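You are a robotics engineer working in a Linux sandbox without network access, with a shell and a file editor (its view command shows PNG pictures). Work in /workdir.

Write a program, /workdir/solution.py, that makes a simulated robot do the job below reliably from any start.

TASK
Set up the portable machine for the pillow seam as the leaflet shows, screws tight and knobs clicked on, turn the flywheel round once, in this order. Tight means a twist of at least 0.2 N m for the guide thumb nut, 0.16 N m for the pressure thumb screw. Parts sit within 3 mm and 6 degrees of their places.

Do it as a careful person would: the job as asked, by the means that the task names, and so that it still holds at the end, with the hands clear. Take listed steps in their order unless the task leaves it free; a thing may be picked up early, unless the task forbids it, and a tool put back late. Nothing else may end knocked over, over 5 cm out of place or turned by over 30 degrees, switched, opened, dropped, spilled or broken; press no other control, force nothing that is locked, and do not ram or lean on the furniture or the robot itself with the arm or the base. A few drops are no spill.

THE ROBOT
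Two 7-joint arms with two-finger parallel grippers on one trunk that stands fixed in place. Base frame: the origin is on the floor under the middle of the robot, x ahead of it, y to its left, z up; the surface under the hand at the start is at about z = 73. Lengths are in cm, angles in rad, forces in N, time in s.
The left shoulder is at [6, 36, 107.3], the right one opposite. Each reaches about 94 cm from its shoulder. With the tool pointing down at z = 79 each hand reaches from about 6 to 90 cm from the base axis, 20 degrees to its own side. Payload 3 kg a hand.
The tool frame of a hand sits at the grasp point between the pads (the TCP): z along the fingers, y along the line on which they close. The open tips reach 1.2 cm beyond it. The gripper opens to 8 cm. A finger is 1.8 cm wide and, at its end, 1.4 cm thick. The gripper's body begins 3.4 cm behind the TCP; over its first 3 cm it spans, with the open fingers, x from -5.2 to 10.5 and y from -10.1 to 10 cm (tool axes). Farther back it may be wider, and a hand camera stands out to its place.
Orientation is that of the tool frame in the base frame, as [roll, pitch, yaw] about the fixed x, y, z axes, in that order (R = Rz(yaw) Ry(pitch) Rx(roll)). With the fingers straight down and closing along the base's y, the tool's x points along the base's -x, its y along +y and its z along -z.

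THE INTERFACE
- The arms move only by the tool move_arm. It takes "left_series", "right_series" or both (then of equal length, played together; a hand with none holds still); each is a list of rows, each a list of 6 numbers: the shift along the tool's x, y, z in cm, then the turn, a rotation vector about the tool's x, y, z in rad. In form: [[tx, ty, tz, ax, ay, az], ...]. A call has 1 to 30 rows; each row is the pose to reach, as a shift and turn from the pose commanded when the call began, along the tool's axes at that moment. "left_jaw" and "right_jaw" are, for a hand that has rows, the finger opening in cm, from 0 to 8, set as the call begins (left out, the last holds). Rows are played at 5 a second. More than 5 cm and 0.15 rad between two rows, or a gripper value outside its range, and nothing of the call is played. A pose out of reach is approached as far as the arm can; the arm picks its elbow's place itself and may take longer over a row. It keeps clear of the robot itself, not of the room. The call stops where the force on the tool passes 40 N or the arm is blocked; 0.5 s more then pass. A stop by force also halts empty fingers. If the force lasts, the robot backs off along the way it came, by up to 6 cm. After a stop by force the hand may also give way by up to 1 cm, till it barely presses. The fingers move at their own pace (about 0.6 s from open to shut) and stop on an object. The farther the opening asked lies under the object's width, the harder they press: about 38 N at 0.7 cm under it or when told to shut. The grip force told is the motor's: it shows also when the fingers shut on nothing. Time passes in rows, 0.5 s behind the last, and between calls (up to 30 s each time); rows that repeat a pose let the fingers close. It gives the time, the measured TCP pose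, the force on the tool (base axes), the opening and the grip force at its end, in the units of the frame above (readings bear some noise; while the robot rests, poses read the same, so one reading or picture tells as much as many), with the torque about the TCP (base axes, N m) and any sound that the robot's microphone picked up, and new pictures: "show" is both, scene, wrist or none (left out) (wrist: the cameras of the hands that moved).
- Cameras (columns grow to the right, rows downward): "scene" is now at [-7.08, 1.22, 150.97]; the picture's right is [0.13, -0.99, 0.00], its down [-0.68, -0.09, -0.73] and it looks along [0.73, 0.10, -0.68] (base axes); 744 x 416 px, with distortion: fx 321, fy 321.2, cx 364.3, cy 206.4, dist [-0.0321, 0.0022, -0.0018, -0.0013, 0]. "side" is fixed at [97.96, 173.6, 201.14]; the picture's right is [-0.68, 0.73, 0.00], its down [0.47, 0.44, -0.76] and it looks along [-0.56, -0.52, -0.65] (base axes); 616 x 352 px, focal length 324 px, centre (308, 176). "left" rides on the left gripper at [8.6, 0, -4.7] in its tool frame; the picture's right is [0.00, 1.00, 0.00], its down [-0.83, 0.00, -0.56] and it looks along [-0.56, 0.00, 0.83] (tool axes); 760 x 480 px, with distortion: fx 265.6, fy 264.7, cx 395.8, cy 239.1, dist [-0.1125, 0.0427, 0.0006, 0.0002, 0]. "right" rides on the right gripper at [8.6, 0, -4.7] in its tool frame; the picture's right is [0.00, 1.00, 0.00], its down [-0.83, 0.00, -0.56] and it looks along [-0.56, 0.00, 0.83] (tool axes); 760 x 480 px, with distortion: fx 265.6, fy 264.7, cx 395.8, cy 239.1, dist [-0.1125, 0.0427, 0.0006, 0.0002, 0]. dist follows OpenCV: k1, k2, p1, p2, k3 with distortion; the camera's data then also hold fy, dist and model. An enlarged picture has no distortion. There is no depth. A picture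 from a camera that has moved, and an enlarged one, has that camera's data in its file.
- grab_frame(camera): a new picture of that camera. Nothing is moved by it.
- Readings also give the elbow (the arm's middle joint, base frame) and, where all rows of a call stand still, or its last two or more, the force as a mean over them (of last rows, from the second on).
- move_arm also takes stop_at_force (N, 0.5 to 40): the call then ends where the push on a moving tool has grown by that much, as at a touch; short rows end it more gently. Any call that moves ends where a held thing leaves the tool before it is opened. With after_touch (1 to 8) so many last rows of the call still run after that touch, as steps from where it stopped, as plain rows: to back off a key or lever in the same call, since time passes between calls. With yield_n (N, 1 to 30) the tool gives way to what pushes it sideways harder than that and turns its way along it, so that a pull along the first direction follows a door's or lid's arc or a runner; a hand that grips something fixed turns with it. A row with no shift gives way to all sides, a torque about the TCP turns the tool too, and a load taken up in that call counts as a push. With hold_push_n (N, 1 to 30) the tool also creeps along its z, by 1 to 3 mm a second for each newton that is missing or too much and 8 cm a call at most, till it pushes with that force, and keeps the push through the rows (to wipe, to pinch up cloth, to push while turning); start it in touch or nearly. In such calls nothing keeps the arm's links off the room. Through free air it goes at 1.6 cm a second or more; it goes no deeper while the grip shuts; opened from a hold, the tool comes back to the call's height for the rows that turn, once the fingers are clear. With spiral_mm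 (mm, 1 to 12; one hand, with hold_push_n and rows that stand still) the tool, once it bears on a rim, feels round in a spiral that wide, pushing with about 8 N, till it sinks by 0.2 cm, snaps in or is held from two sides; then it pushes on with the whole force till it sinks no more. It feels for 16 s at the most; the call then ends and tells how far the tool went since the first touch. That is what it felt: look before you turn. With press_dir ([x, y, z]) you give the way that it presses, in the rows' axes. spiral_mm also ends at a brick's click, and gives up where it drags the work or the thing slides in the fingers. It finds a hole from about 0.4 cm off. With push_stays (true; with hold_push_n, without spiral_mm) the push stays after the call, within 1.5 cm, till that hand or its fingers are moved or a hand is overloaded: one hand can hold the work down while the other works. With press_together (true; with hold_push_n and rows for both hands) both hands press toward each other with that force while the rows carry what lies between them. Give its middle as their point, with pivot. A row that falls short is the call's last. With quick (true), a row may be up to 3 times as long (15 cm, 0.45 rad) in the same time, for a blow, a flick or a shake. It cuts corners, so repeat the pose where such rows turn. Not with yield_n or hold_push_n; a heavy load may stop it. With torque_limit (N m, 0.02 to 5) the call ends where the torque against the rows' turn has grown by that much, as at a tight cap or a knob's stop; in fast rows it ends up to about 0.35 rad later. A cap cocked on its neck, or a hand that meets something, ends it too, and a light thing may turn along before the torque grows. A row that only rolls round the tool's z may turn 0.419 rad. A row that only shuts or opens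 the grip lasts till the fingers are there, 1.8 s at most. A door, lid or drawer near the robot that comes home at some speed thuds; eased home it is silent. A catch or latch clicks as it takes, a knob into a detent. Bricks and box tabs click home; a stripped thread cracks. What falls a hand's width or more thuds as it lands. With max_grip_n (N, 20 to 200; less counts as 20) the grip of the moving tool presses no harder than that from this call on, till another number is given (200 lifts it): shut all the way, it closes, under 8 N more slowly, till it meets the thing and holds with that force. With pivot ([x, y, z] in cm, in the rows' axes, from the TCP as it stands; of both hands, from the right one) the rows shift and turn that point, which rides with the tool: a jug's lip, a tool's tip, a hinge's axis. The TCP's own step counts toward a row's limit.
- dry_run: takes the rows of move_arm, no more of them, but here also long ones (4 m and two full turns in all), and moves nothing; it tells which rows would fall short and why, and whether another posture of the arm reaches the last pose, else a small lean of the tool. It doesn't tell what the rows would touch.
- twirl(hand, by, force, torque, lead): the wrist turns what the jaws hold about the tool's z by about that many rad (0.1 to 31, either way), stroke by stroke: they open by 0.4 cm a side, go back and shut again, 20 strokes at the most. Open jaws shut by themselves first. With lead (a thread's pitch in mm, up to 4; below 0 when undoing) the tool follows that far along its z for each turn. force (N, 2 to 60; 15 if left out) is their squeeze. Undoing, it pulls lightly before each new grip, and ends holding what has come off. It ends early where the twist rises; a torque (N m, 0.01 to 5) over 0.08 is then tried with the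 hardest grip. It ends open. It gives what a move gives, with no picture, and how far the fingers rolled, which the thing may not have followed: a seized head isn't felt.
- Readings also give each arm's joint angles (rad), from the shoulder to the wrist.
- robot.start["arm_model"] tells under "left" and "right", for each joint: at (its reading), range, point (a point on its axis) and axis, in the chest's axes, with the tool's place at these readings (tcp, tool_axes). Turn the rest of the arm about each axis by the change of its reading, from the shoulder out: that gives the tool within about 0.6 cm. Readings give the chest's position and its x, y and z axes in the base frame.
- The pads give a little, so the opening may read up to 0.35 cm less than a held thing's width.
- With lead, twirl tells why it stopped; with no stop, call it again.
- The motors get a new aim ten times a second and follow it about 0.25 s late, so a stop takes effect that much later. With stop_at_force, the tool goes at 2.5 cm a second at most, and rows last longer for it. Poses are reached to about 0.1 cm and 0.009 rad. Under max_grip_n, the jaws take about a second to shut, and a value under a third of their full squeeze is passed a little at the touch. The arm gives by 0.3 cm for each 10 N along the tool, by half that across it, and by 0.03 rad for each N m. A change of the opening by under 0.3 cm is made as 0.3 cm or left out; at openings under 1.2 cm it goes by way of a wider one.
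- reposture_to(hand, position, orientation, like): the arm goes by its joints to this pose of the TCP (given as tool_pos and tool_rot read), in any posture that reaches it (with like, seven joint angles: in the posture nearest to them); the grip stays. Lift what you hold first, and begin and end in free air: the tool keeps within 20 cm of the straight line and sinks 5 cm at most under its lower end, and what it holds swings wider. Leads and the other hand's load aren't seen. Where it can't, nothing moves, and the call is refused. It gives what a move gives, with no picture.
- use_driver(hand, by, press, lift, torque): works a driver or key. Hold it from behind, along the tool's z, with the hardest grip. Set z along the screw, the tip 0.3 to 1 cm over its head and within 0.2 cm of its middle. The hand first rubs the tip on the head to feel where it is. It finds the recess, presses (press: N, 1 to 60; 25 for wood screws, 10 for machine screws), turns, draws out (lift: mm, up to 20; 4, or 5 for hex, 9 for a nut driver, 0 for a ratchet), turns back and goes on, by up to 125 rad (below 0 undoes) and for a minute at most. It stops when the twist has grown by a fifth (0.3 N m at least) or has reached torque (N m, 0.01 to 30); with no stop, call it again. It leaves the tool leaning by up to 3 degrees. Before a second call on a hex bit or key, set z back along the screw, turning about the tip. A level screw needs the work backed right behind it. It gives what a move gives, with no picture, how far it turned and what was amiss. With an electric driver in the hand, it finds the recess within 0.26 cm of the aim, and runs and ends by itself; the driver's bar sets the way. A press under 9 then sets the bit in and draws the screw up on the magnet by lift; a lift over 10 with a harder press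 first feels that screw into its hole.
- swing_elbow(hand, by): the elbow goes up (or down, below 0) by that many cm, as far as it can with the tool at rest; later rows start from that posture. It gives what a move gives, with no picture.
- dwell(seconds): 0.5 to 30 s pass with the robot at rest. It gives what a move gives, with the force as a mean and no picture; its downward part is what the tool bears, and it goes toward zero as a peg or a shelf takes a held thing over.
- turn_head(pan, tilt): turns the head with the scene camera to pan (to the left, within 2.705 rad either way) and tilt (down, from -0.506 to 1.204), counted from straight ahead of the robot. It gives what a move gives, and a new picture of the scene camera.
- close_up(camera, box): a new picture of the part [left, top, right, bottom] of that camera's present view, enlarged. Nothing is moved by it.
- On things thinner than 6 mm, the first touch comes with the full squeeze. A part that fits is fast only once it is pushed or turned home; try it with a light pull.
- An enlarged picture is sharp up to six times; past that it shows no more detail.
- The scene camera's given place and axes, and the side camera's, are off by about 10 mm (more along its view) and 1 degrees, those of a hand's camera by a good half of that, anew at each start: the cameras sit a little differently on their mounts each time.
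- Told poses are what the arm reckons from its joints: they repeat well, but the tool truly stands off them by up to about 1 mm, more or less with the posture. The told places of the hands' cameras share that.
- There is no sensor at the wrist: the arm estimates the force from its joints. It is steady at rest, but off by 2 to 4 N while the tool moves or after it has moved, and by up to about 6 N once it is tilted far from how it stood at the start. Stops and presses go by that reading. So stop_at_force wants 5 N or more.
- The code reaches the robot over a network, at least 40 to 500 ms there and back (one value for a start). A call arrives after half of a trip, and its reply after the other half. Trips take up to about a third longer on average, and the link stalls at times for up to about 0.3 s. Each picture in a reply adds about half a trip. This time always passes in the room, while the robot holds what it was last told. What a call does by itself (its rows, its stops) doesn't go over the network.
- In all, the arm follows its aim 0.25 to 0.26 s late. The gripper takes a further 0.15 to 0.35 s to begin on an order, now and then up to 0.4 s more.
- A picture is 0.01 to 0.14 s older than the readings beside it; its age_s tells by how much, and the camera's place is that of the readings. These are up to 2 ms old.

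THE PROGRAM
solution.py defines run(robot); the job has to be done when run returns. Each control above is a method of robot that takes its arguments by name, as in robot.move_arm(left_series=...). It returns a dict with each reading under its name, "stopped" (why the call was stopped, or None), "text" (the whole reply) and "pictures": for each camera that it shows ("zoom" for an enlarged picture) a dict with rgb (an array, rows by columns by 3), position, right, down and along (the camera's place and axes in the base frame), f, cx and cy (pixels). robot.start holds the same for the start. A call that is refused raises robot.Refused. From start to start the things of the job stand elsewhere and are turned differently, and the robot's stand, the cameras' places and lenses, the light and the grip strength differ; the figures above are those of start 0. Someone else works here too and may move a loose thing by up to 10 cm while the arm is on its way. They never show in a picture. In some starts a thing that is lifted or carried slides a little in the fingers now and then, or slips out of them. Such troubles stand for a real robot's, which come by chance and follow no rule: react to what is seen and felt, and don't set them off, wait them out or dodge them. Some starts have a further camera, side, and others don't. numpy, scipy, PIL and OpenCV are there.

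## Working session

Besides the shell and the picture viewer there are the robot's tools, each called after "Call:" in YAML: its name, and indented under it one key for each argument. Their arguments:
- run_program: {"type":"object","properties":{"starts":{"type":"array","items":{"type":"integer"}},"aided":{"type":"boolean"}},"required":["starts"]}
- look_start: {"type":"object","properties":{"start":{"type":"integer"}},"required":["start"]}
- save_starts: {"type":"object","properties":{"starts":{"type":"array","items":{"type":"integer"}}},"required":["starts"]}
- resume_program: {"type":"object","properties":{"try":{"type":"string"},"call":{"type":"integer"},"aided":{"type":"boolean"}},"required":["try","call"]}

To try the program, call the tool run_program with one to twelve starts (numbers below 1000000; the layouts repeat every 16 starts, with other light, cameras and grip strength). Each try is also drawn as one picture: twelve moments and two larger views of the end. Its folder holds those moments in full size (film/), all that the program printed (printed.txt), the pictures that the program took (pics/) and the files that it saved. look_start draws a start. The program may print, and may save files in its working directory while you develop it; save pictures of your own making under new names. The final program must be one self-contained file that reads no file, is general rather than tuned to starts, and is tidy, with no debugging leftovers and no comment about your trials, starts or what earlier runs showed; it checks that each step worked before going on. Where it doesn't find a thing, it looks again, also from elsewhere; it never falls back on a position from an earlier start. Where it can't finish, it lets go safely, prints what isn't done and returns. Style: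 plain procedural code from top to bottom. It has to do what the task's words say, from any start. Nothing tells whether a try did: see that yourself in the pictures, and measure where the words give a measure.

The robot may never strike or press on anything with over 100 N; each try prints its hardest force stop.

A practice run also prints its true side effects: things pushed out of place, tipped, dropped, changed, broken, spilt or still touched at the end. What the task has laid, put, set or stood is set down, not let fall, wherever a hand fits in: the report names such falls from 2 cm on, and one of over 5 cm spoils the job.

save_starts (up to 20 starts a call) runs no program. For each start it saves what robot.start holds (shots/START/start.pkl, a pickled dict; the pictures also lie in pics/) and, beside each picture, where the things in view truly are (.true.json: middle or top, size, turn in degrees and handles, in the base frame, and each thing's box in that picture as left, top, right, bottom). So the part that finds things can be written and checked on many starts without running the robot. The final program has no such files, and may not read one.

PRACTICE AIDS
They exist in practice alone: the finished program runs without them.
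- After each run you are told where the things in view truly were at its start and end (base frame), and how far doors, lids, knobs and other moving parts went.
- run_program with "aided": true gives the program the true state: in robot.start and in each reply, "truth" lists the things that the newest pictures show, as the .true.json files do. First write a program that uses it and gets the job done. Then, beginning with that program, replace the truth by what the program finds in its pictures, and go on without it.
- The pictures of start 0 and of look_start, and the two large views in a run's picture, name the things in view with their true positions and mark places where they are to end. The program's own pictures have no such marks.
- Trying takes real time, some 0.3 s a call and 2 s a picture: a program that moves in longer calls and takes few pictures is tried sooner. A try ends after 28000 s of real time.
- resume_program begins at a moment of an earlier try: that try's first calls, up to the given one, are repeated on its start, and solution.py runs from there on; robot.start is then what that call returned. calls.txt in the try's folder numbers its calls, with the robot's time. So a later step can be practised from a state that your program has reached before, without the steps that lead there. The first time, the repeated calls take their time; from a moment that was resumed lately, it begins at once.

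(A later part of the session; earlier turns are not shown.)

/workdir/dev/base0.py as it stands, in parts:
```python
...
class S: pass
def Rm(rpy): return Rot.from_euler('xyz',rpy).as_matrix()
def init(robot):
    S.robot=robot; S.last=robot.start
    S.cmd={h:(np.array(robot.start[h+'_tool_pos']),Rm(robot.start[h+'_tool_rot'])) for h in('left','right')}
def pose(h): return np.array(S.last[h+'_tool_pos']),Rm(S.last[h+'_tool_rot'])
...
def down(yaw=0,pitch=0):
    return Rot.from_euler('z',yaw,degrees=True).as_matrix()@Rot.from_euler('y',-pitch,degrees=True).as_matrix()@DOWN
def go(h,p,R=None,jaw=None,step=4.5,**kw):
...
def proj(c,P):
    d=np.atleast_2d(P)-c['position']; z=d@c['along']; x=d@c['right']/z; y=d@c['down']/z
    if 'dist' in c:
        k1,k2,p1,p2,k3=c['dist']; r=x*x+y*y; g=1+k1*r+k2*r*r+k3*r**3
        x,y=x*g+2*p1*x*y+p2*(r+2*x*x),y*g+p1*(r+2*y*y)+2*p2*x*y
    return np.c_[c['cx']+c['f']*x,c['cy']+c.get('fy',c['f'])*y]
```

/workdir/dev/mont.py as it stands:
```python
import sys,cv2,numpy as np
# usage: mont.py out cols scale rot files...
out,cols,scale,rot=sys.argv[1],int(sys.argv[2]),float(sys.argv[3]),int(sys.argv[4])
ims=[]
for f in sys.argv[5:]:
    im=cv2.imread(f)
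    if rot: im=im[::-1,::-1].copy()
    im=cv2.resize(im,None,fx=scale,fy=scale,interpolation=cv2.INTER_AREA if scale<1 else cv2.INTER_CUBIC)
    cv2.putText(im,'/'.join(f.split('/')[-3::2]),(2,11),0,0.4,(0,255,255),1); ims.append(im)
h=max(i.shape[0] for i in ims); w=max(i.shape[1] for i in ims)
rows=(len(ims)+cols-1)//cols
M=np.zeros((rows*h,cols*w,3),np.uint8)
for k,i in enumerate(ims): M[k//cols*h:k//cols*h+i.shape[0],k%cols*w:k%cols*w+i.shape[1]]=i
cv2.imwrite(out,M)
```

View /workdir/pics/a.png

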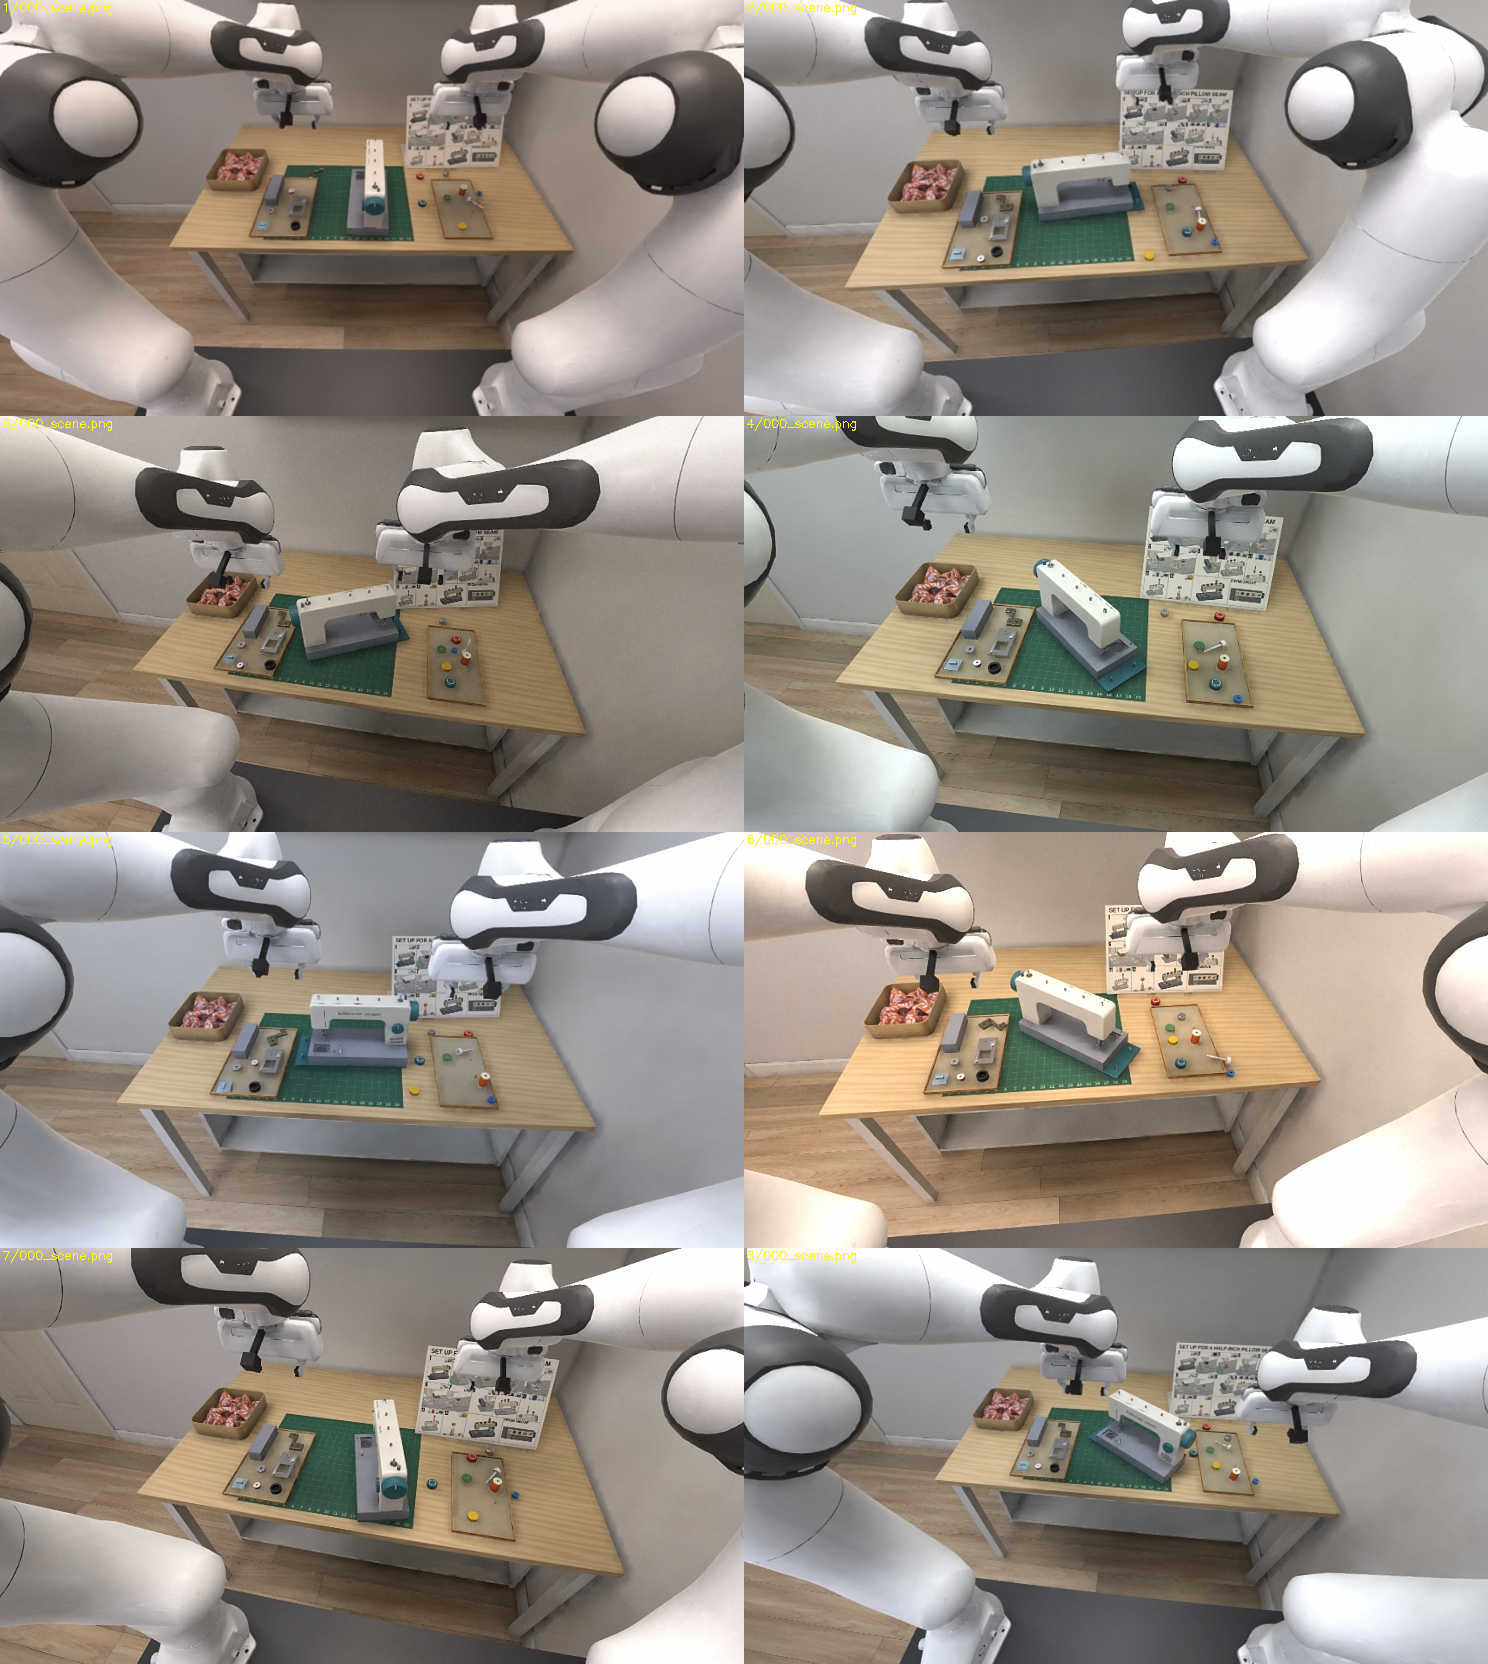

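```bash
cd /workdir; cat >> dev/base0.py <<'E'
def camnow(h):
    p,R=pose(h); c=dict(S.robot.start['pictures'][h]); c.pop('rgb')
    p0,R0=np.array(S.robot.start[h+'_tool_pos']),Rm(S.robot.start[h+'_tool_rot'])
    for k in('right','down','along'): c[k]=R@R0.T@c[k]
    c['position']=p+R@R0.T@(c['position']-p0); return c
def zoom(h,P,half):
    c=camnow(h); u,v=proj(c,np.array(P,float))[0]
    w=max(127,2*half*c['f']/((np.array(P)-c['position'])@c['along'])); w=min(w,758); hh=w*480/760
    u=np.clip(u,w/2,760-w/2); v=np.clip(v,hh/2,480-hh/2)
    return S.robot.close_up(camera=h,box=[int(u-w/2),int(v-hh/2),int(u+w/2),int(v+hh/2)])
def view(h,P,dist,yaw,elev,off=25):
    # camera at dist from P, ray elev degrees from straight down; the ray is off degrees from tool z
    R=down(yaw,elev-off); ray=R@np.array([-np.sin(np.radians(off)),0,np.cos(np.radians(off))])
    return go(h,np.array(P)-dist*ray-R@[8.6,0,-4.7],R)
E
cat dev/base0.py > solution.py; cat >> solution.py <<'E'
import time
def run(robot):
    init(robot); t=time.time()
    def M(x,y,z): return np.array([73.2,8.2,73])+Rot.from_euler('z',-88,degrees=True).apply([x,y,z])
    h='left'
    go('right',[50,-40,110])
    for yaw,elev,P,d in[(0,15,M(-2,2,21),28),(-40,35,M(-2,2,21),28),(-80,35,M(-2,2,21),30),(30,40,M(-2,2,21),28),(0,70,M(-2,2,18),30)]:
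        view(h,P,d,yaw,elev); robot.grab_frame(camera=h)
        zoom(h,M(-7,2,20),8); zoom(h,M(10,2,20),9)
    for yaw,elev,P,d in[(0,75,M(-6,-2,7),26),(30,55,M(-6,-3,5),26),(0,35,M(-8,-4,5),30),(-40,55,M(-8,-3,5),26),(-80,60,M(-10,-1,5),28)]:
        view(h,P,d,yaw,elev); robot.grab_frame(camera=h)
        zoom(h,M(-6,-2,5),7); zoom(h,M(-9,0,6),14); zoom(h,M(8,0,10),15)
    go(h,[50,25,105],down(0,0))
    go('right',[50,-25,105],down(0,0))
    view(h,[50,-25,110],32,-90,90,30); robot.grab_frame(camera=h); zoom(h,[50,-25,112],18); zoom(h,[50,-25,107],8)
    go('right',[50,-25,105],down(-90,0)); zoom(h,[50,-25,112],18); zoom(h,[50,-25,107],8)
    print(time.time()-t)
E
```

```text
(no output)
```

Call:
run_program:
  starts: [5]
  aided: true

```text
start 5: the program ran to its end; ended at 47 s after 55 calls; force stops 0; side effects: none; picture: runs/005_start5/film.png
truly, at the start (base frame, cm): portable machine middle [73.2, 8.2, 84.2], turned -88.0 degrees; bobbin case middle [55.4, 35.7, 74.4], turned -136.0 degrees; wound bobbin middle [65.1, 38.6, 74.3], turned 174.0 degrees; throat plate middle [66.3, 33.5, 74.7], turned -90.0 degrees; bobbin cover middle [54.8, 44.8, 74.5], turned -173.0 degrees; half-inch edge guide middle [78.2, 34.4, 74.3], turned -150.0 degrees; bed extension middle [74.2, 44.0, 75.6], turned -90.0 degrees; spool felt middle [71.8, -23.5, 74.7], turned -90.0 degrees; top spool middle [61.1, -32.9, 75.9], turned 126.0 degrees; spare bobbin middle [55.0, -34.2, 74.3], turned -105.0 degrees; guide thumb nut middle [62.5, 43.5, 74.4], turned -90.0 degrees; pressure thumb screw middle [85.0, -19.9, 73.8], turned 141.0 degrees; tension knob middle [70.4, -14.5, 73.8], turned 140.0 degrees; width knob middle [85.1, -33.2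, 73.8], turned -107.0 degrees; spool holder pin middle [75.6, -30.4, 74.5], turned -65.0 degrees; spool cap middle [57.6, -11.9, 73.6], turned 128.0 degrees
truly, at the end (base frame, cm): portable machine middle [73.2, 8.2, 84.2], turned -88.0 degrees; bobbin case middle [55.4, 35.7, 74.4], turned -136.0 degrees; wound bobbin middle [65.1, 38.6, 74.3], turned 174.0 degrees; throat plate middle [66.3, 33.5, 74.7], turned -90.0 degrees; bobbin cover middle [54.8, 44.8, 74.5], turned -173.0 degrees; half-inch edge guide middle [78.2, 34.4, 74.3], turned -150.0 degrees; bed extension middle [74.2, 44.0, 75.6], turned -90.0 degrees; spool felt middle [71.8, -23.5, 74.7], turned -90.0 degrees; top spool middle [61.1, -32.9, 75.9], turned 126.0 degrees; spare bobbin middle [55.0, -34.2, 74.3], turned -105.0 degrees; guide thumb nut middle [62.5, 43.5, 74.4], turned -90.0 degrees; pressure thumb screw middle [85.0, -19.9, 73.8], turned 141.0 degrees; tension knob middle [70.4, -14.5, 73.8], turned 140.0 degrees; width knob middle [85.1, -33.2, 73.8], turned -107.0 degrees; spool holder pin middle [75.6, -30.4, 74.5], turned -65.0 degrees; spool cap middle [57.6, -11.9, 73.6], turned 128.0 degrees
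8, 'left hand out of reach, approached as far as the arm can': 'row 5 (row 5: the arm is stretched; short by 2.7 cm and 0.017 rad)', "left joints allow a turn about the tool's z of": [4.014, -1.745]}
go left [ 69.94  14.62 113.8 ] -> [69.89, 14.69, 113.77] [1.3, -1.0, -1.0] 7.99 {'stopped': None, 'time': 6.6, "left joints allow a turn about the tool's z of": [3.316, -2.443]}
go left [ 73.75  18.07 115.44] -> [73.77, 18.11, 115.5] [0.0, 0.0, -1.2] 7.99 {'stopped': None, 'time': 8.9, "left joints allow a turn about the tool's z of": [2.618, -3.316]}
go left [ 67.79   6.03 113.14] -> [67.86, 6.03, 113.14] [0.6, -1.0, -1.6] 7.99 {'stopped': None, 'time': 13.1, "left joints allow a turn about the tool's z of": [4.887, -0.873]}
go left [ 56.34  10.27 104.02] -> [56.36, 10.26, 104.02] [0.8, 0.1, -2.5] 7.99 {'stopped': None, 'time': 15.9, "left joints allow a turn about the tool's z of": [5.236, -0.349]}
go left [55.01 14.13 90.3 ] -> [55.01, 14.19, 90.24] [0.5, -0.4, -0.9] 7.99 {'stopped': None, 'time': 20.8, "left joints allow a turn about the tool's z of": [5.236, -1.92]}
go left [60.03  8.34 93.14] -> [60.09, 8.28, 93.25] [0.8, -1.3, -1.7] 7.99 {'stopped': None, 'time': 23.4, "left joints allow a turn about the tool's z of": [5.236, -1.571]}
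go left [61.   16.06 99.44] -> [60.96, 16.01, 99.45] [0.5, 0.4, -1.7] 7.99 {'stopped': None, 'time': 26.0, "left joints allow a turn about the tool's z of": [4.014, -2.269]}
go left [61.11 23.48 93.14] -> [61.12, 23.57, 93.13] [1.5, -0.3, -1.4] 7.99 {'stopped': None, 'time': 29.0, "left joints allow a turn about the tool's z of": [2.094, -3.491]}
go left [69.33 32.45 93.08] -> [69.37, 32.48, 93.04] [0.4, 1.8, -0.9] 7.99 {'stopped': None, 'time': 31.9, "left joints allow a turn about the tool's z of": [1.571, -4.189]}
go left [ 50.  25. 105.] -> [49.91, 24.9, 104.84] [2.0, 1.1, -1.7] 7.99 {'stopped': None, 'time': 35.8, "left joints allow a turn about the tool's z of": [3.665, -2.618]}
go right [ 50. -25. 105.] -> [49.99, -25.16, 104.98] [-0.4, -1.2, -0.1] 7.99 {'stopped': None, 'time': 38.0, "right joints allow a turn about the tool's z of": [1.92, -4.014]}
go left [ 50.    -1.37 115.1 ] -> [50.04, -1.34, 115.21] [1.6, 2.1, -2.2] 7.99 {'stopped': None, 'time': 41.6, "left joints allow a turn about the tool's z of": [1.745, -3.84]}
go right [ 50. -25. 105.] -> [49.99, -24.89, 105.0] [-0.6, -0.8, -2.5] 7.99 {'stopped': None, 'time': 46.1, "right joints allow a turn about the tool's z of": [0.349, -5.585]}
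40.968682050704956
```

```bash
cd /workdir; ls runs/005_start5/pics/*.png | xargs -n1 basename | tr '\n' ' '
```

```text
000_left.png 000_right.png 000_scene.png 000_side.png 003_left.png 004_zoom.png 005_zoom.png 008_left.png 009_zoom.png 010_zoom.png 012_left.png 013_zoom.png 014_zoom.png 017_left.png 018_zoom.png 019_zoom.png 021_left.png 022_zoom.png 023_zoom.png 026_left.png 027_zoom.png 028_zoom.png 029_zoom.png 031_left.png 032_zoom.png 033_zoom.png 034_zoom.png 037_left.png 038_zoom.png 039_zoom.png 040_zoom.png 042_left.png 043_zoom.png 044_zoom.png 045_zoom.png 048_left.png 049_zoom.png 050_zoom.png 051_zoom.png 056_left.png 057_zoom.png 058_zoom.png 061_zoom.png 062_zoom.png 
```

```bash
cd /workdir; P=runs/005_start5/pics; python3 dev/mont.py pics/a.png 2 1 1 $P/{026_left,027_zoom,028_zoom,029_zoom,038_zoom,049_zoom}.png;  python3 dev/mont.py pics/b.png 2 1 1 $P/{057,058,061,062,022,023}_zoom.png
```

```text
(no output)
```

View /workdir/pics/a.png

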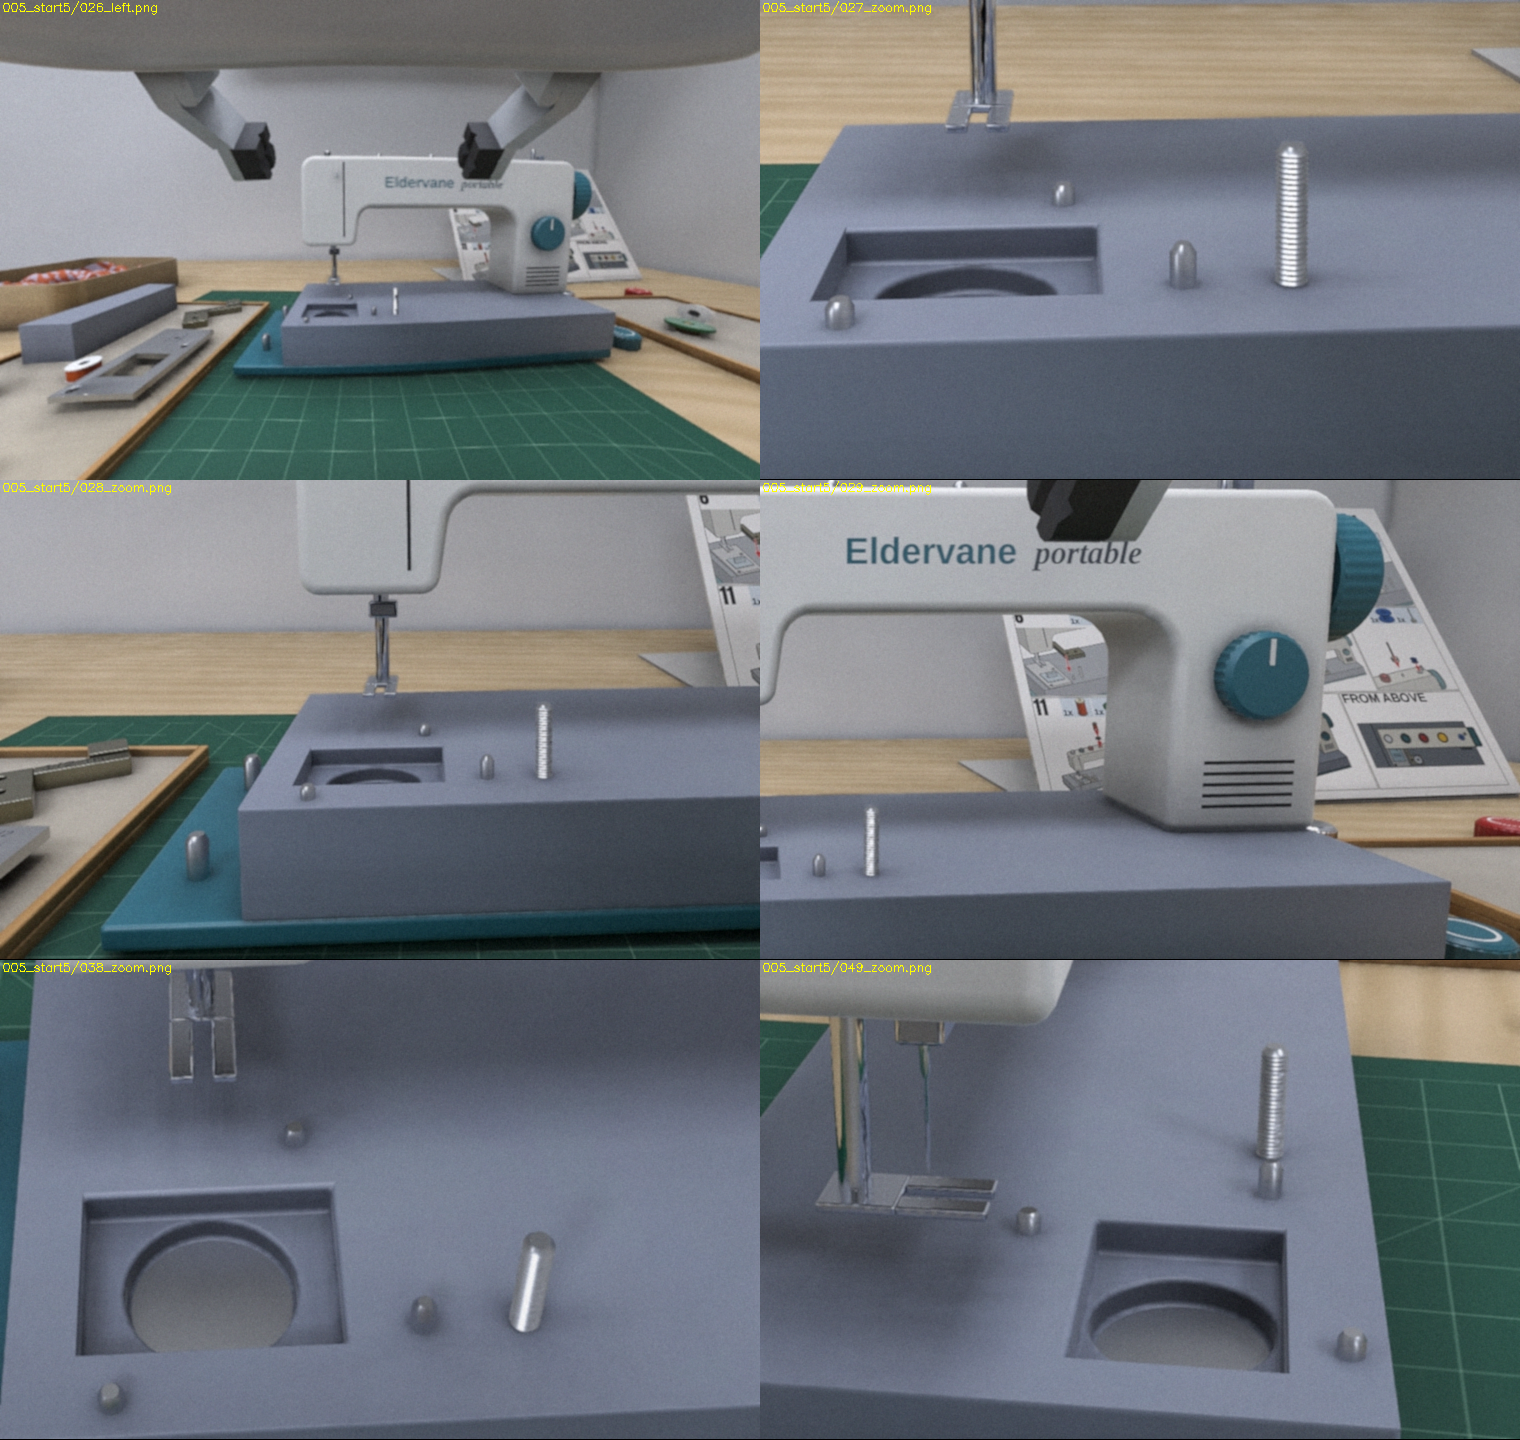

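View /workdir/pics/b.png

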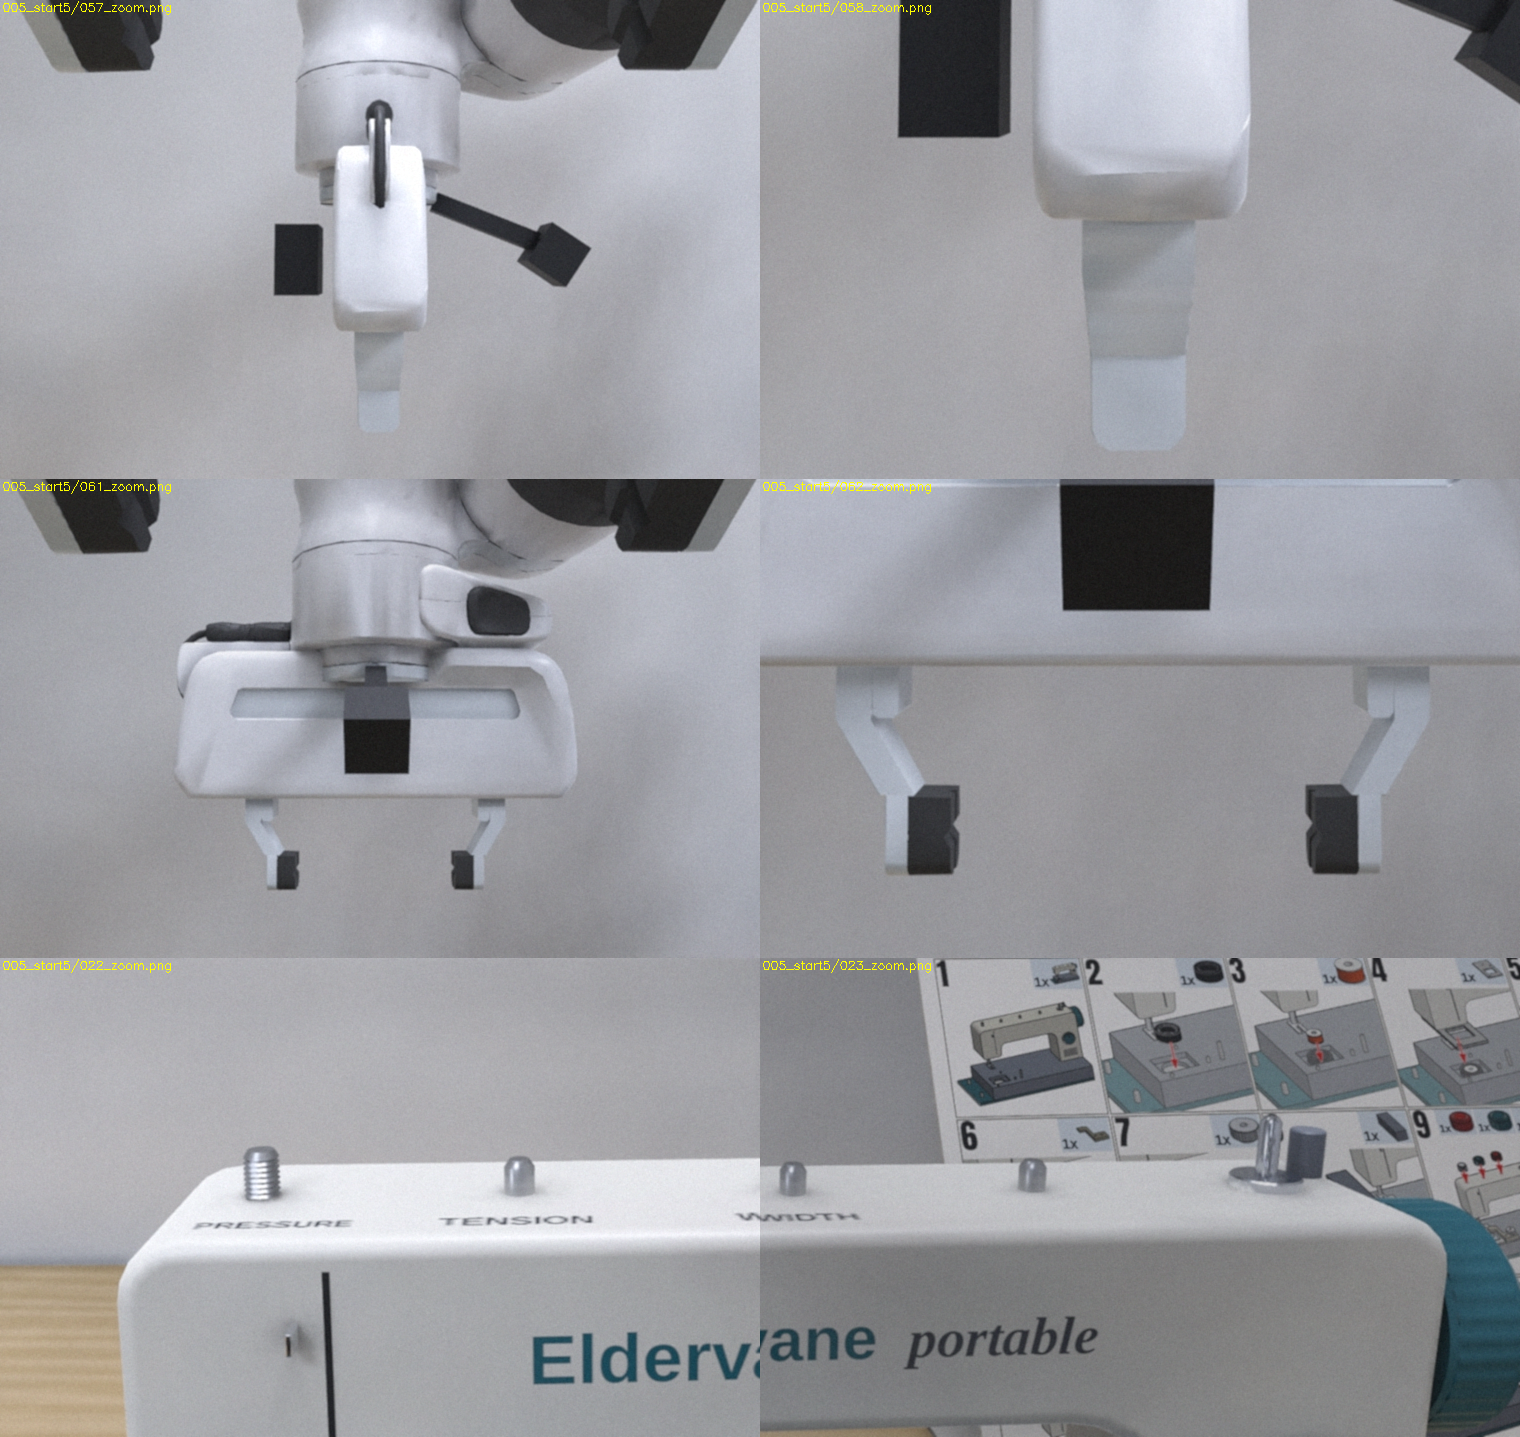

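```bash
cd /workdir; cat > dev/tools.py <<'E'
import numpy as np, cv2, json, glob, os
from scipy.spatial.transform import Rotation as Rot
from scipy.optimize import least_squares
np.set_printoptions(precision=3,suppress=True,linewidth=160)
def load(f):
    c=json.load(open(f[:-4]+'.json')); 
    for k in('position','right','down','along','dist'):
        if k in c: c[k]=np.array(c[k],float)
    c['rgb']=cv2.imread(f)[:,:,::-1].copy(); c['name']=os.path.basename(f)[:-4]
    u,s,v=np.linalg.svd(np.c_[c['right'],c['down'],c['along']]); c['R']=u@v
    return c
def fix(c,m):
    return c['position']+c['R']@m[:3], c['R']@Rot.from_rotvec(m[3:6]).as_matrix()
def proj(c,P,m=np.zeros(6)):
    p,R=fix(c,m); d=(np.atleast_2d(P)-p)@R; x=d[:,0]/d[:,2]; y=d[:,1]/d[:,2]
    if 'dist' in c:
        k1,k2,p1,p2,k3=c['dist']; r=x*x+y*y; g=1+k1*r+k2*r*r+k3*r**3
        x,y=x*g+2*p1*x*y+p2*(r+2*x*x),y*g+p1*(r+2*y*y)+2*p2*x*y
    return np.c_[c['cx']+c['f']*x,c['cy']+c.get('fy',c['f'])*y]
def norm(c,uv):
    uv=np.atleast_2d(np.array(uv,float))
    K=np.array([[c['f'],0,c['cx']],[0,c.get('fy',c['f']),c['cy']],[0,0,1]])
    x=cv2.undistortPointsIter(uv[:,None],K,c.get('dist',np.zeros(5)),None,None,(3,50,1e-9))[:,0] if hasattr(cv2,'undistortPointsIter') else cv2.undistortPoints(uv[:,None],K,c.get('dist',np.zeros(5)),criteria=(3,50,1e-9))[:,0]
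    d=np.c_[x,np.ones(len(x))]; return d/np.linalg.norm(d,axis=1)[:,None]
def rays(c,uv,m=np.zeros(6)):
    p,R=fix(c,m); return p,norm(c,uv)@R.T
def tri(obs,m):
    A=0;b=0;L=[]
    for c,uv in obs:
        p,d=rays(c,uv,m); Q=np.eye(3)-np.outer(d[0],d[0]); A=A+Q; b=b+Q@p; L.append((Q,p))
    X=np.linalg.solve(A,b); return X,np.array([np.linalg.norm(Q@(X-p)) for Q,p in L])
def onz(c,uv,z,m):
    p,d=rays(c,uv,m); return p+d*((z-p[2])/d[:,2])[:,None]
def siftba(cs):
    sift=cv2.SIFT_create(1500,contrastThreshold=0.02); F=[]
    for c in cs:
        k,d=sift.detectAndCompute(cv2.cvtColor(c['rgb'],cv2.COLOR_RGB2GRAY),None)
        F.append((norm(c,[np.array(q.pt)-0.25 for q in k]),d))
    pairs=[]
    def res(m,i,j,a,b):
        p,R=fix(cs[i],m);q,S=fix(cs[j],m); n=np.cross(a@R.T,b@S.T); return n@(q-p)/np.linalg.norm(n,axis=1)
    for i in range(len(cs)):
        for j in range(i):
            if np.linalg.norm(cs[i]['position']-cs[j]['position'])<3: continue
            mm=[a for a,b in cv2.BFMatcher().knnMatch(F[i][1],F[j][1],k=2) if a.distance<0.7*b.distance]
            if len(mm)<4: continue
            a=F[i][0][[x.queryIdx for x in mm]];b=F[j][0][[x.trainIdx for x in mm]]
            ok=abs(res(np.zeros(6),i,j,a,b))<1.2
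            if ok.sum()>3: pairs.append((i,j,a[ok],b[ok]))
    m=np.zeros(6)
    for fs in(0.3,0.1,0.04):
        r=least_squares(lambda m:np.concatenate([res(m,*p) for p in pairs]),m,loss='cauchy',f_scale=fs,x_scale=[1,1,1,.03,.03,.03]); m=r.x
        print(len(r.fun),m[:3],np.degrees(m[3:]),np.median(abs(r.fun)))
    return m
E
python3 -c "
import sys; sys.path.insert(0,'dev')
from tools import *
print(cv2.__version__)
cs=[load(f) for f in sorted(glob.glob('runs/005_start5/pics/*.png')) if 2<int(os.path.basename(f)[:3])<55]
m=siftba(cs); np.save('dev/m5.npy',m)
siftba([c for c in cs if 'zoom' in c['name']]); siftba([c for c in cs if 'zoom' not in c['name']])
"; P=runs/005_start5/pics; python3 dev/mont.py pics/a.png 2 1 1 $P/{004,005,013,014,039,050}_zoom.png
```

```text
4.12.0
2869 [ 0.231  0.678 -1.484] [-0.213 -0.399  0.277] 0.04445852374981663
2869 [ 0.237  0.687 -1.525] [-0.215 -0.401  0.267] 0.04290228626157719
2869 [ 0.241  0.68  -1.538] [-0.221 -0.411  0.263] 0.04162921464953848
1743 [ 0.282  0.67  -1.515] [-0.214 -0.507  0.298] 0.02452967451686209
1743 [ 0.278  0.669 -1.548] [-0.229 -0.488  0.267] 0.022308179377009067
1743 [ 0.279  0.676 -1.551] [-0.222 -0.49   0.27 ] 0.02186570250653302
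878 [ 0.26   0.661 -1.428] [-0.244 -0.438  0.335] 0.06272327574316322
878 [ 0.307  0.701 -1.466] [-0.24  -0.446  0.301] 0.05919794384058993
878 [ 0.31   0.706 -1.493] [-0.255 -0.434  0.273] 0.06110103098007476
```

View /workdir/pics/a.png

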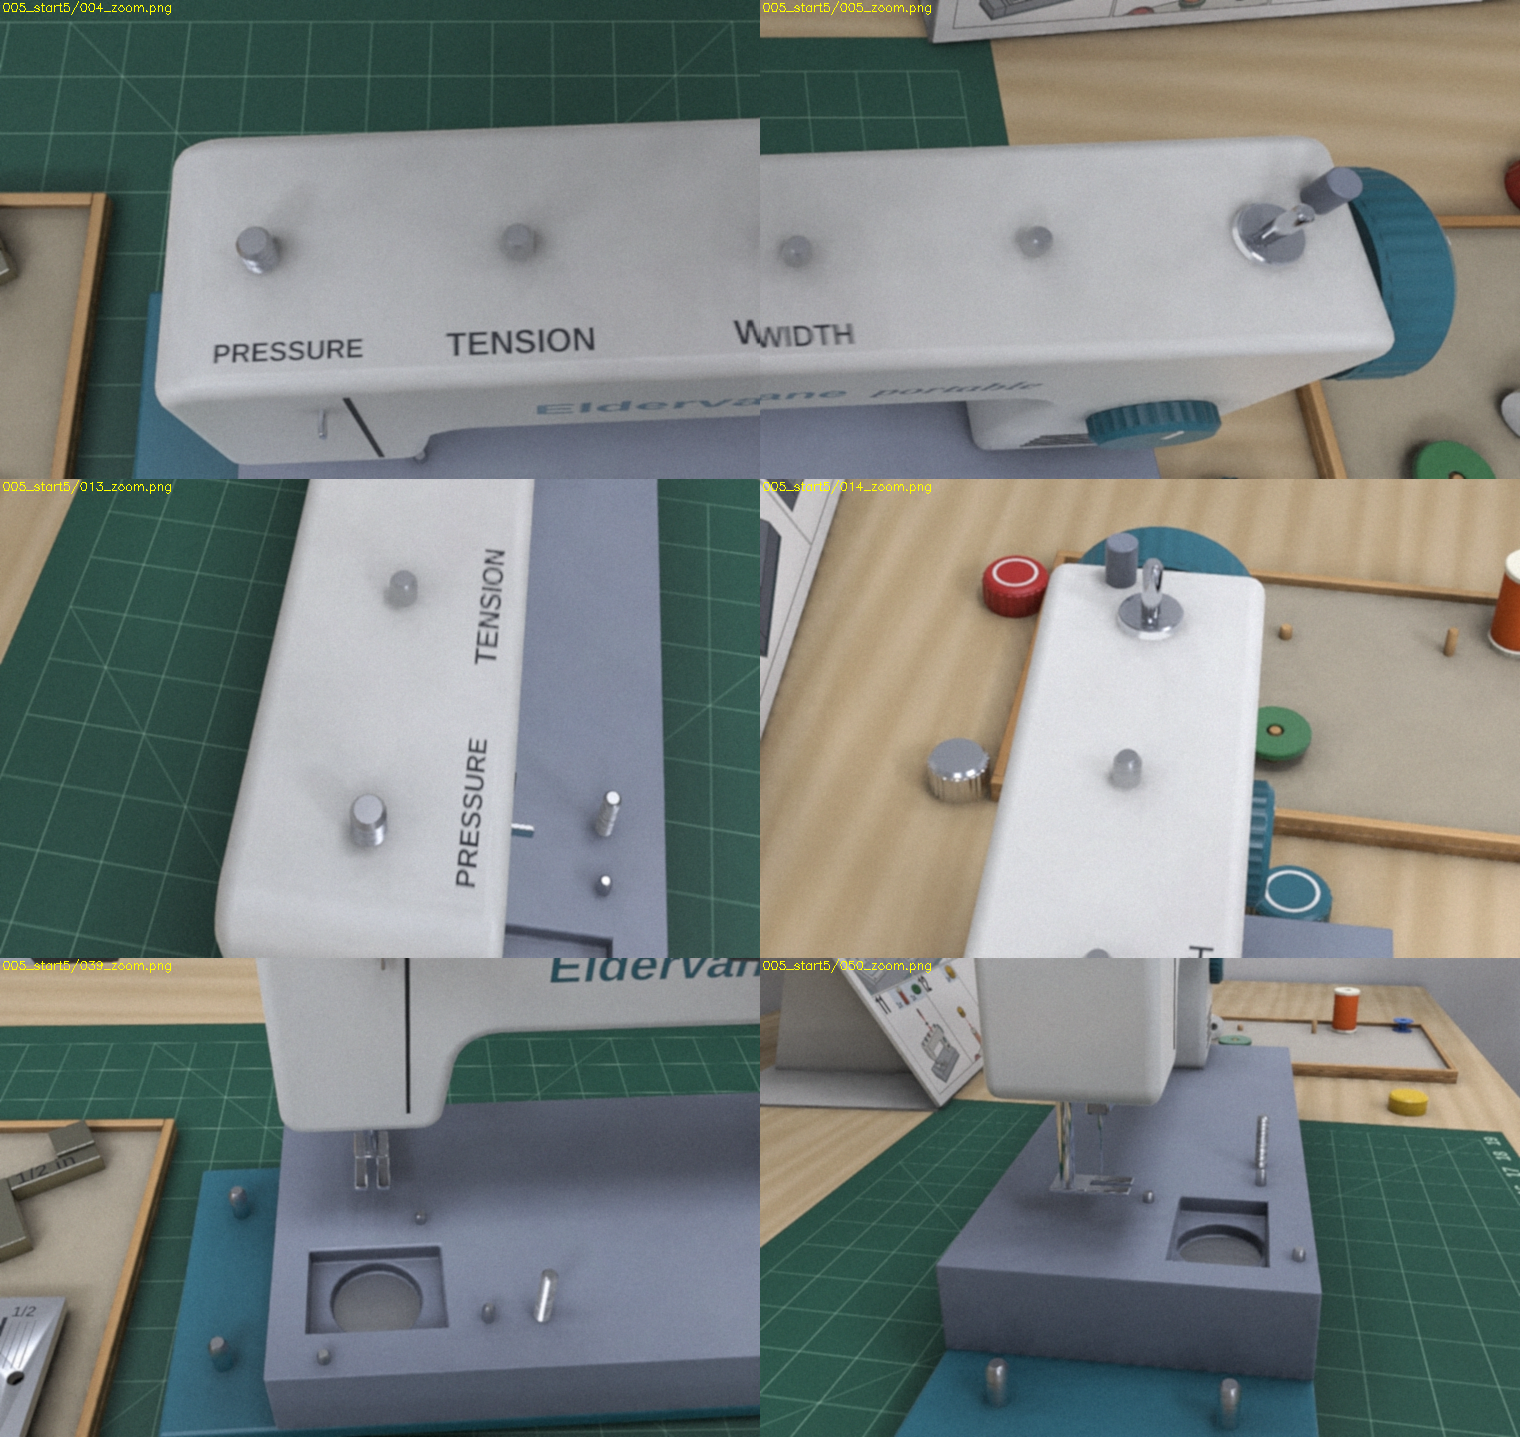

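```bash
cd /workdir; cat > dev/t1.py <<'E'
import sys; sys.path.insert(0,'dev')
from tools import *
m=np.r_[0.279,0.676,-1.551,np.radians([-0.222,-0.49,0.27])]
C={}
off={38:(0,960),49:(760,960),27:(760,0),28:(0,480),29:(760,480),22:(0,958),23:(760,958),4:(0,0),5:(760,0),13:(0,479),14:(760,479),39:(0,958),50:(760,958)}
def o(n,x,y):
    if n not in C: C[n]=load('runs/005_start5/pics/%03d_zoom.png'%n)
    H,W=C[n]['rgb'].shape[:2]; return C[n],(W-1-(x-off[n][0]),H-1-(y-off[n][1]))
pts={'rBL':[(38,83,1197),(49,1066,1357),(27,846,229)],'rBR':[(38,334,1186),(49,1097,1221),(27,1099,225)],'rFR':[(38,347,1343),(49,1287,1231),(27,1103,293)],'rFL':[(38,76,1356),(49,1289,1373),(27,811,301)],
'rBRlow':[(38,330,1211),(49,1097,1250),(27,1098,257)],
'pinA':[(38,294,1128),(49,1028,1210),(27,1063,182)],'pinB':[(38,109,1391),(49,1353,1334),(27,839,297)],'gpin':[(38,425,1303),(49,1271,1163),(27,1183,242)],'stud':[(38,539,1240),(49,1274,1049),(27,1292,144)],
'bedFL':[(28,240,811),(39,265,1381),(50,1322,1291)],'bedFLlow':[(28,244,920),(39,279,1427),(50,1312,1380)],'bedBL':[(27,845,126),(28,311,695),(50,936,1267)],
'extF':[(28,198,833),(39,217,1343),(50,1230,1382)],'extB':[(28,252,756),(39,237,1191),(50,996,1362)],'baseFL':[(28,103,932),(39,160,1434)],
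'footFL':[(38,170,1079),(49,989,1212),(27,945,126)],'footFR':[(38,237,1076),(49,997,1179),(27,1010,124)],'footBL':[(49,816,1203),(27,956,91)],
'press':[(4,252,240),(13,369,807),(22,261,1150)],'tens':[(4,518,236),(13,403,580),(22,519,1159)],'width':[(5,795,246),(23,792,1163)],'spool':[(5,1039,236),(14,1127,757),(23,1032,1160)],'wind':[(5,1303,214),(14,1154,565),(23,1270,1116)],'stop':[(5,1343,184),(14,1122,544),(23,1308,1131)],
'lineTop':[(4,347,400),(22,325,1273)],'lineBot':[(28,409,570),(39,408,1113),(4,381,456)],'lever':[(4,322,432),(22,288,1340),(13,533,831)]}
Rz=Rot.from_euler('z',-88,degrees=True).as_matrix()
X={}
for k,v in pts.items():
    x,e=tri([o(*a) for a in v],m); X[k]=x; print('%-9s'%k,(x-[73.2,8.2,73])@Rz,e)
def M(x): return (x-[73.2,8.2,73])@Rz
def onplane(n,x,y,ax,val):
    p,d=rays(*o(n,x,y),m); p=M(p); d=d[0]@Rz; return p+d*(val-p[ax])/d[ax]
zb=M(X['bedFL'])[2]; yf=M(X['lineTop'])[1]
print('bedFR',onplane(29,1450,882,2,zb))
for nm,a in dict(headL=(28,298,540),headB=(28,370,594),headR=(28,446,540),armB=(28,600,491),pillarL=(29,1180,720),pillarR=(29,1322,740),top=(29,900,490),dial=(29,1265,675)).items(): print(nm,onplane(*a,1,yf))
for nm,a in dict(pb=(22,263,1197),tb=(22,519,1192)).items(): print(nm,onplane(*a,1,M(X['press'])[1]))
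E
python3 dev/t1.py
```

```text
rBL       [-11.99   -1.287   5.336] [0.017 0.027 0.023]
rBR       [-6.772 -1.251  5.292] [0.018 0.012 0.01 ]
rFR       [-6.796 -5.09   5.342] [0.019 0.004 0.021]
rFL       [-11.976  -5.099   5.333] [0.022 0.025 0.015]
rBRlow    [-6.816 -1.305  4.615] [0.055 0.045 0.022]
pinA      [-7.531  0.014  5.815] [0.044 0.035 0.013]
pinB      [-11.294  -6.165   5.792] [0.018 0.008 0.017]
gpin      [-5.316 -4.75   6.122] [0.028 0.016 0.02 ]
stud      [-3.334 -4.713  7.906] [0.018 0.01  0.025]
bedFL     [-13.254  -6.909   5.305] [0.051 0.054 0.068]
bedFLlow  [-13.267  -6.792   1.581] [0.009 0.019 0.012]
bedBL     [-13.376   7.02    5.258] [0.042 0.037 0.013]
extF      [-15.614  -3.921   3.161] [0.025 0.064 0.046]
extB      [-15.664   4.062   3.131] [0.004 0.053 0.057]
baseFL    [-17.803  -6.638   1.215] [0.023 0.023]
footFL    [-10.092   0.367   7.044] [0.024 0.029 0.033]
footFR    [-8.692  0.439  7.025] [0.038 0.033 0.022]
footBL    [-10.112   3.581   7.038] [0.017 0.017]
press     [-9.902  1.991 21.633] [0.022 0.026 0.02 ]
tens      [-4.155  2.012 21.308] [0.026 0.028 0.019]
width     [ 1.741  2.002 21.35 ] [0.043 0.043]
spool     [ 8.129  2.057 21.331] [0.034 0.015 0.032]
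wind      [14.445  2.023 22.449] [0.037 0.027 0.039]
stop      [16.207  3.047 21.786] [0.029 0.025 0.02 ]
lineTop   [-8.026 -1.14  19.828] [0.018 0.018]
lineBot   [-8.051 -1.103 12.296] [0.017 0.026 0.013]
lever     [-8.744 -1.614 18.594] [0.047 0.008 0.042]
bedFR [17.72  -6.697  5.305]
headL [-12.288  -1.14   13.502]
headB [-9.565 -1.14  11.384]
headR [-6.591 -1.14  13.472]
armB [-0.57  -1.14  15.351]
pillarL [10.916 -1.14  10.573]
pillarR [17.49  -1.14   9.608]
top [-1.619 -1.14  20.333]
dial [14.648 -1.14  12.529]
pb [-9.921  1.991 20.521]
tb [-4.161  1.991 20.557]
```

```bash
cd /workdir; cat dev/base0.py > solution.py; cat >> solution.py <<'E'
import time,builtins
def run(robot):
    init(robot); t=time.time()
    T={t['name']:np.array(t['centre']) for t in robot.start['truth']}
    def M(x,y,z): return np.array([73.2,8.2,73])+Rot.from_euler('z',-88,degrees=True).apply([x,y,z])
    h='left'
    for yaw,elev,P,d in[(0,0,[60,39,74],30),(0,0,[74,39,74],30),(-70,45,[66,39,74],30),(10,55,[64,39,74],30)]:
        view(h,P,d,yaw,elev); robot.grab_frame(camera=h)
        for n,s in[('bobbin case',3),('wound bobbin',3),('throat plate',8),('bobbin cover',3),('half-inch edge guide',7),('bed extension',11)]: zoom(h,T[n],s)
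    go(h,[55,35,105],down())
    h='right'
    for yaw,elev,P,d in[(0,0,[64,-25,74],30),(70,40,[70,-25,74],30),(0,55,[68,-25,74],32)]:
        view(h,P,d,yaw,elev); robot.grab_frame(camera=h)
        for n,s in[('spool holder pin',6),('spool felt',3),('top spool',4),('spare bobbin',3),('tension knob',3),('pressure thumb screw',3),('spool cap',3)]: zoom(h,T[n],s)
    go(h,[50,-35,105],down())
    h='left'
    print('BOX')
    go(h,M(5,-4.7,30),down(2)); go(h,M(5,-4.7,17)); go(h,M(5,-4.7,13),stop_at_force=6,step=0.2); print(M(5,-4.7,0))
    go(h,M(5,-4.7,30)); go(h,M(5,10.5,30)); go(h,M(5,10.5,19)); go(h,M(5,10.5,15),stop_at_force=6,step=0.2)
    go(h,M(5,10.5,30)); go(h,M(5,2,30),down(-88)); go(h,M(5,2,18.3),stop_at_force=8)
    go(h,M(5,2,18.3),jaw=0); print(S.last['left_gripper_force']); print(robot.dwell(seconds=1)['left_ft_force'])
    go(h,M(5,2,20.3),step=0.2); r=robot.dwell(seconds=1); print(r['left_ft_force'],r['left_ft_torque'])
    r=robot.grab_frame(camera='scene'); print(r['truth'][0])
    go(h,M(5,2,18.5),step=0.2)
E
```

```text
(no output)
```

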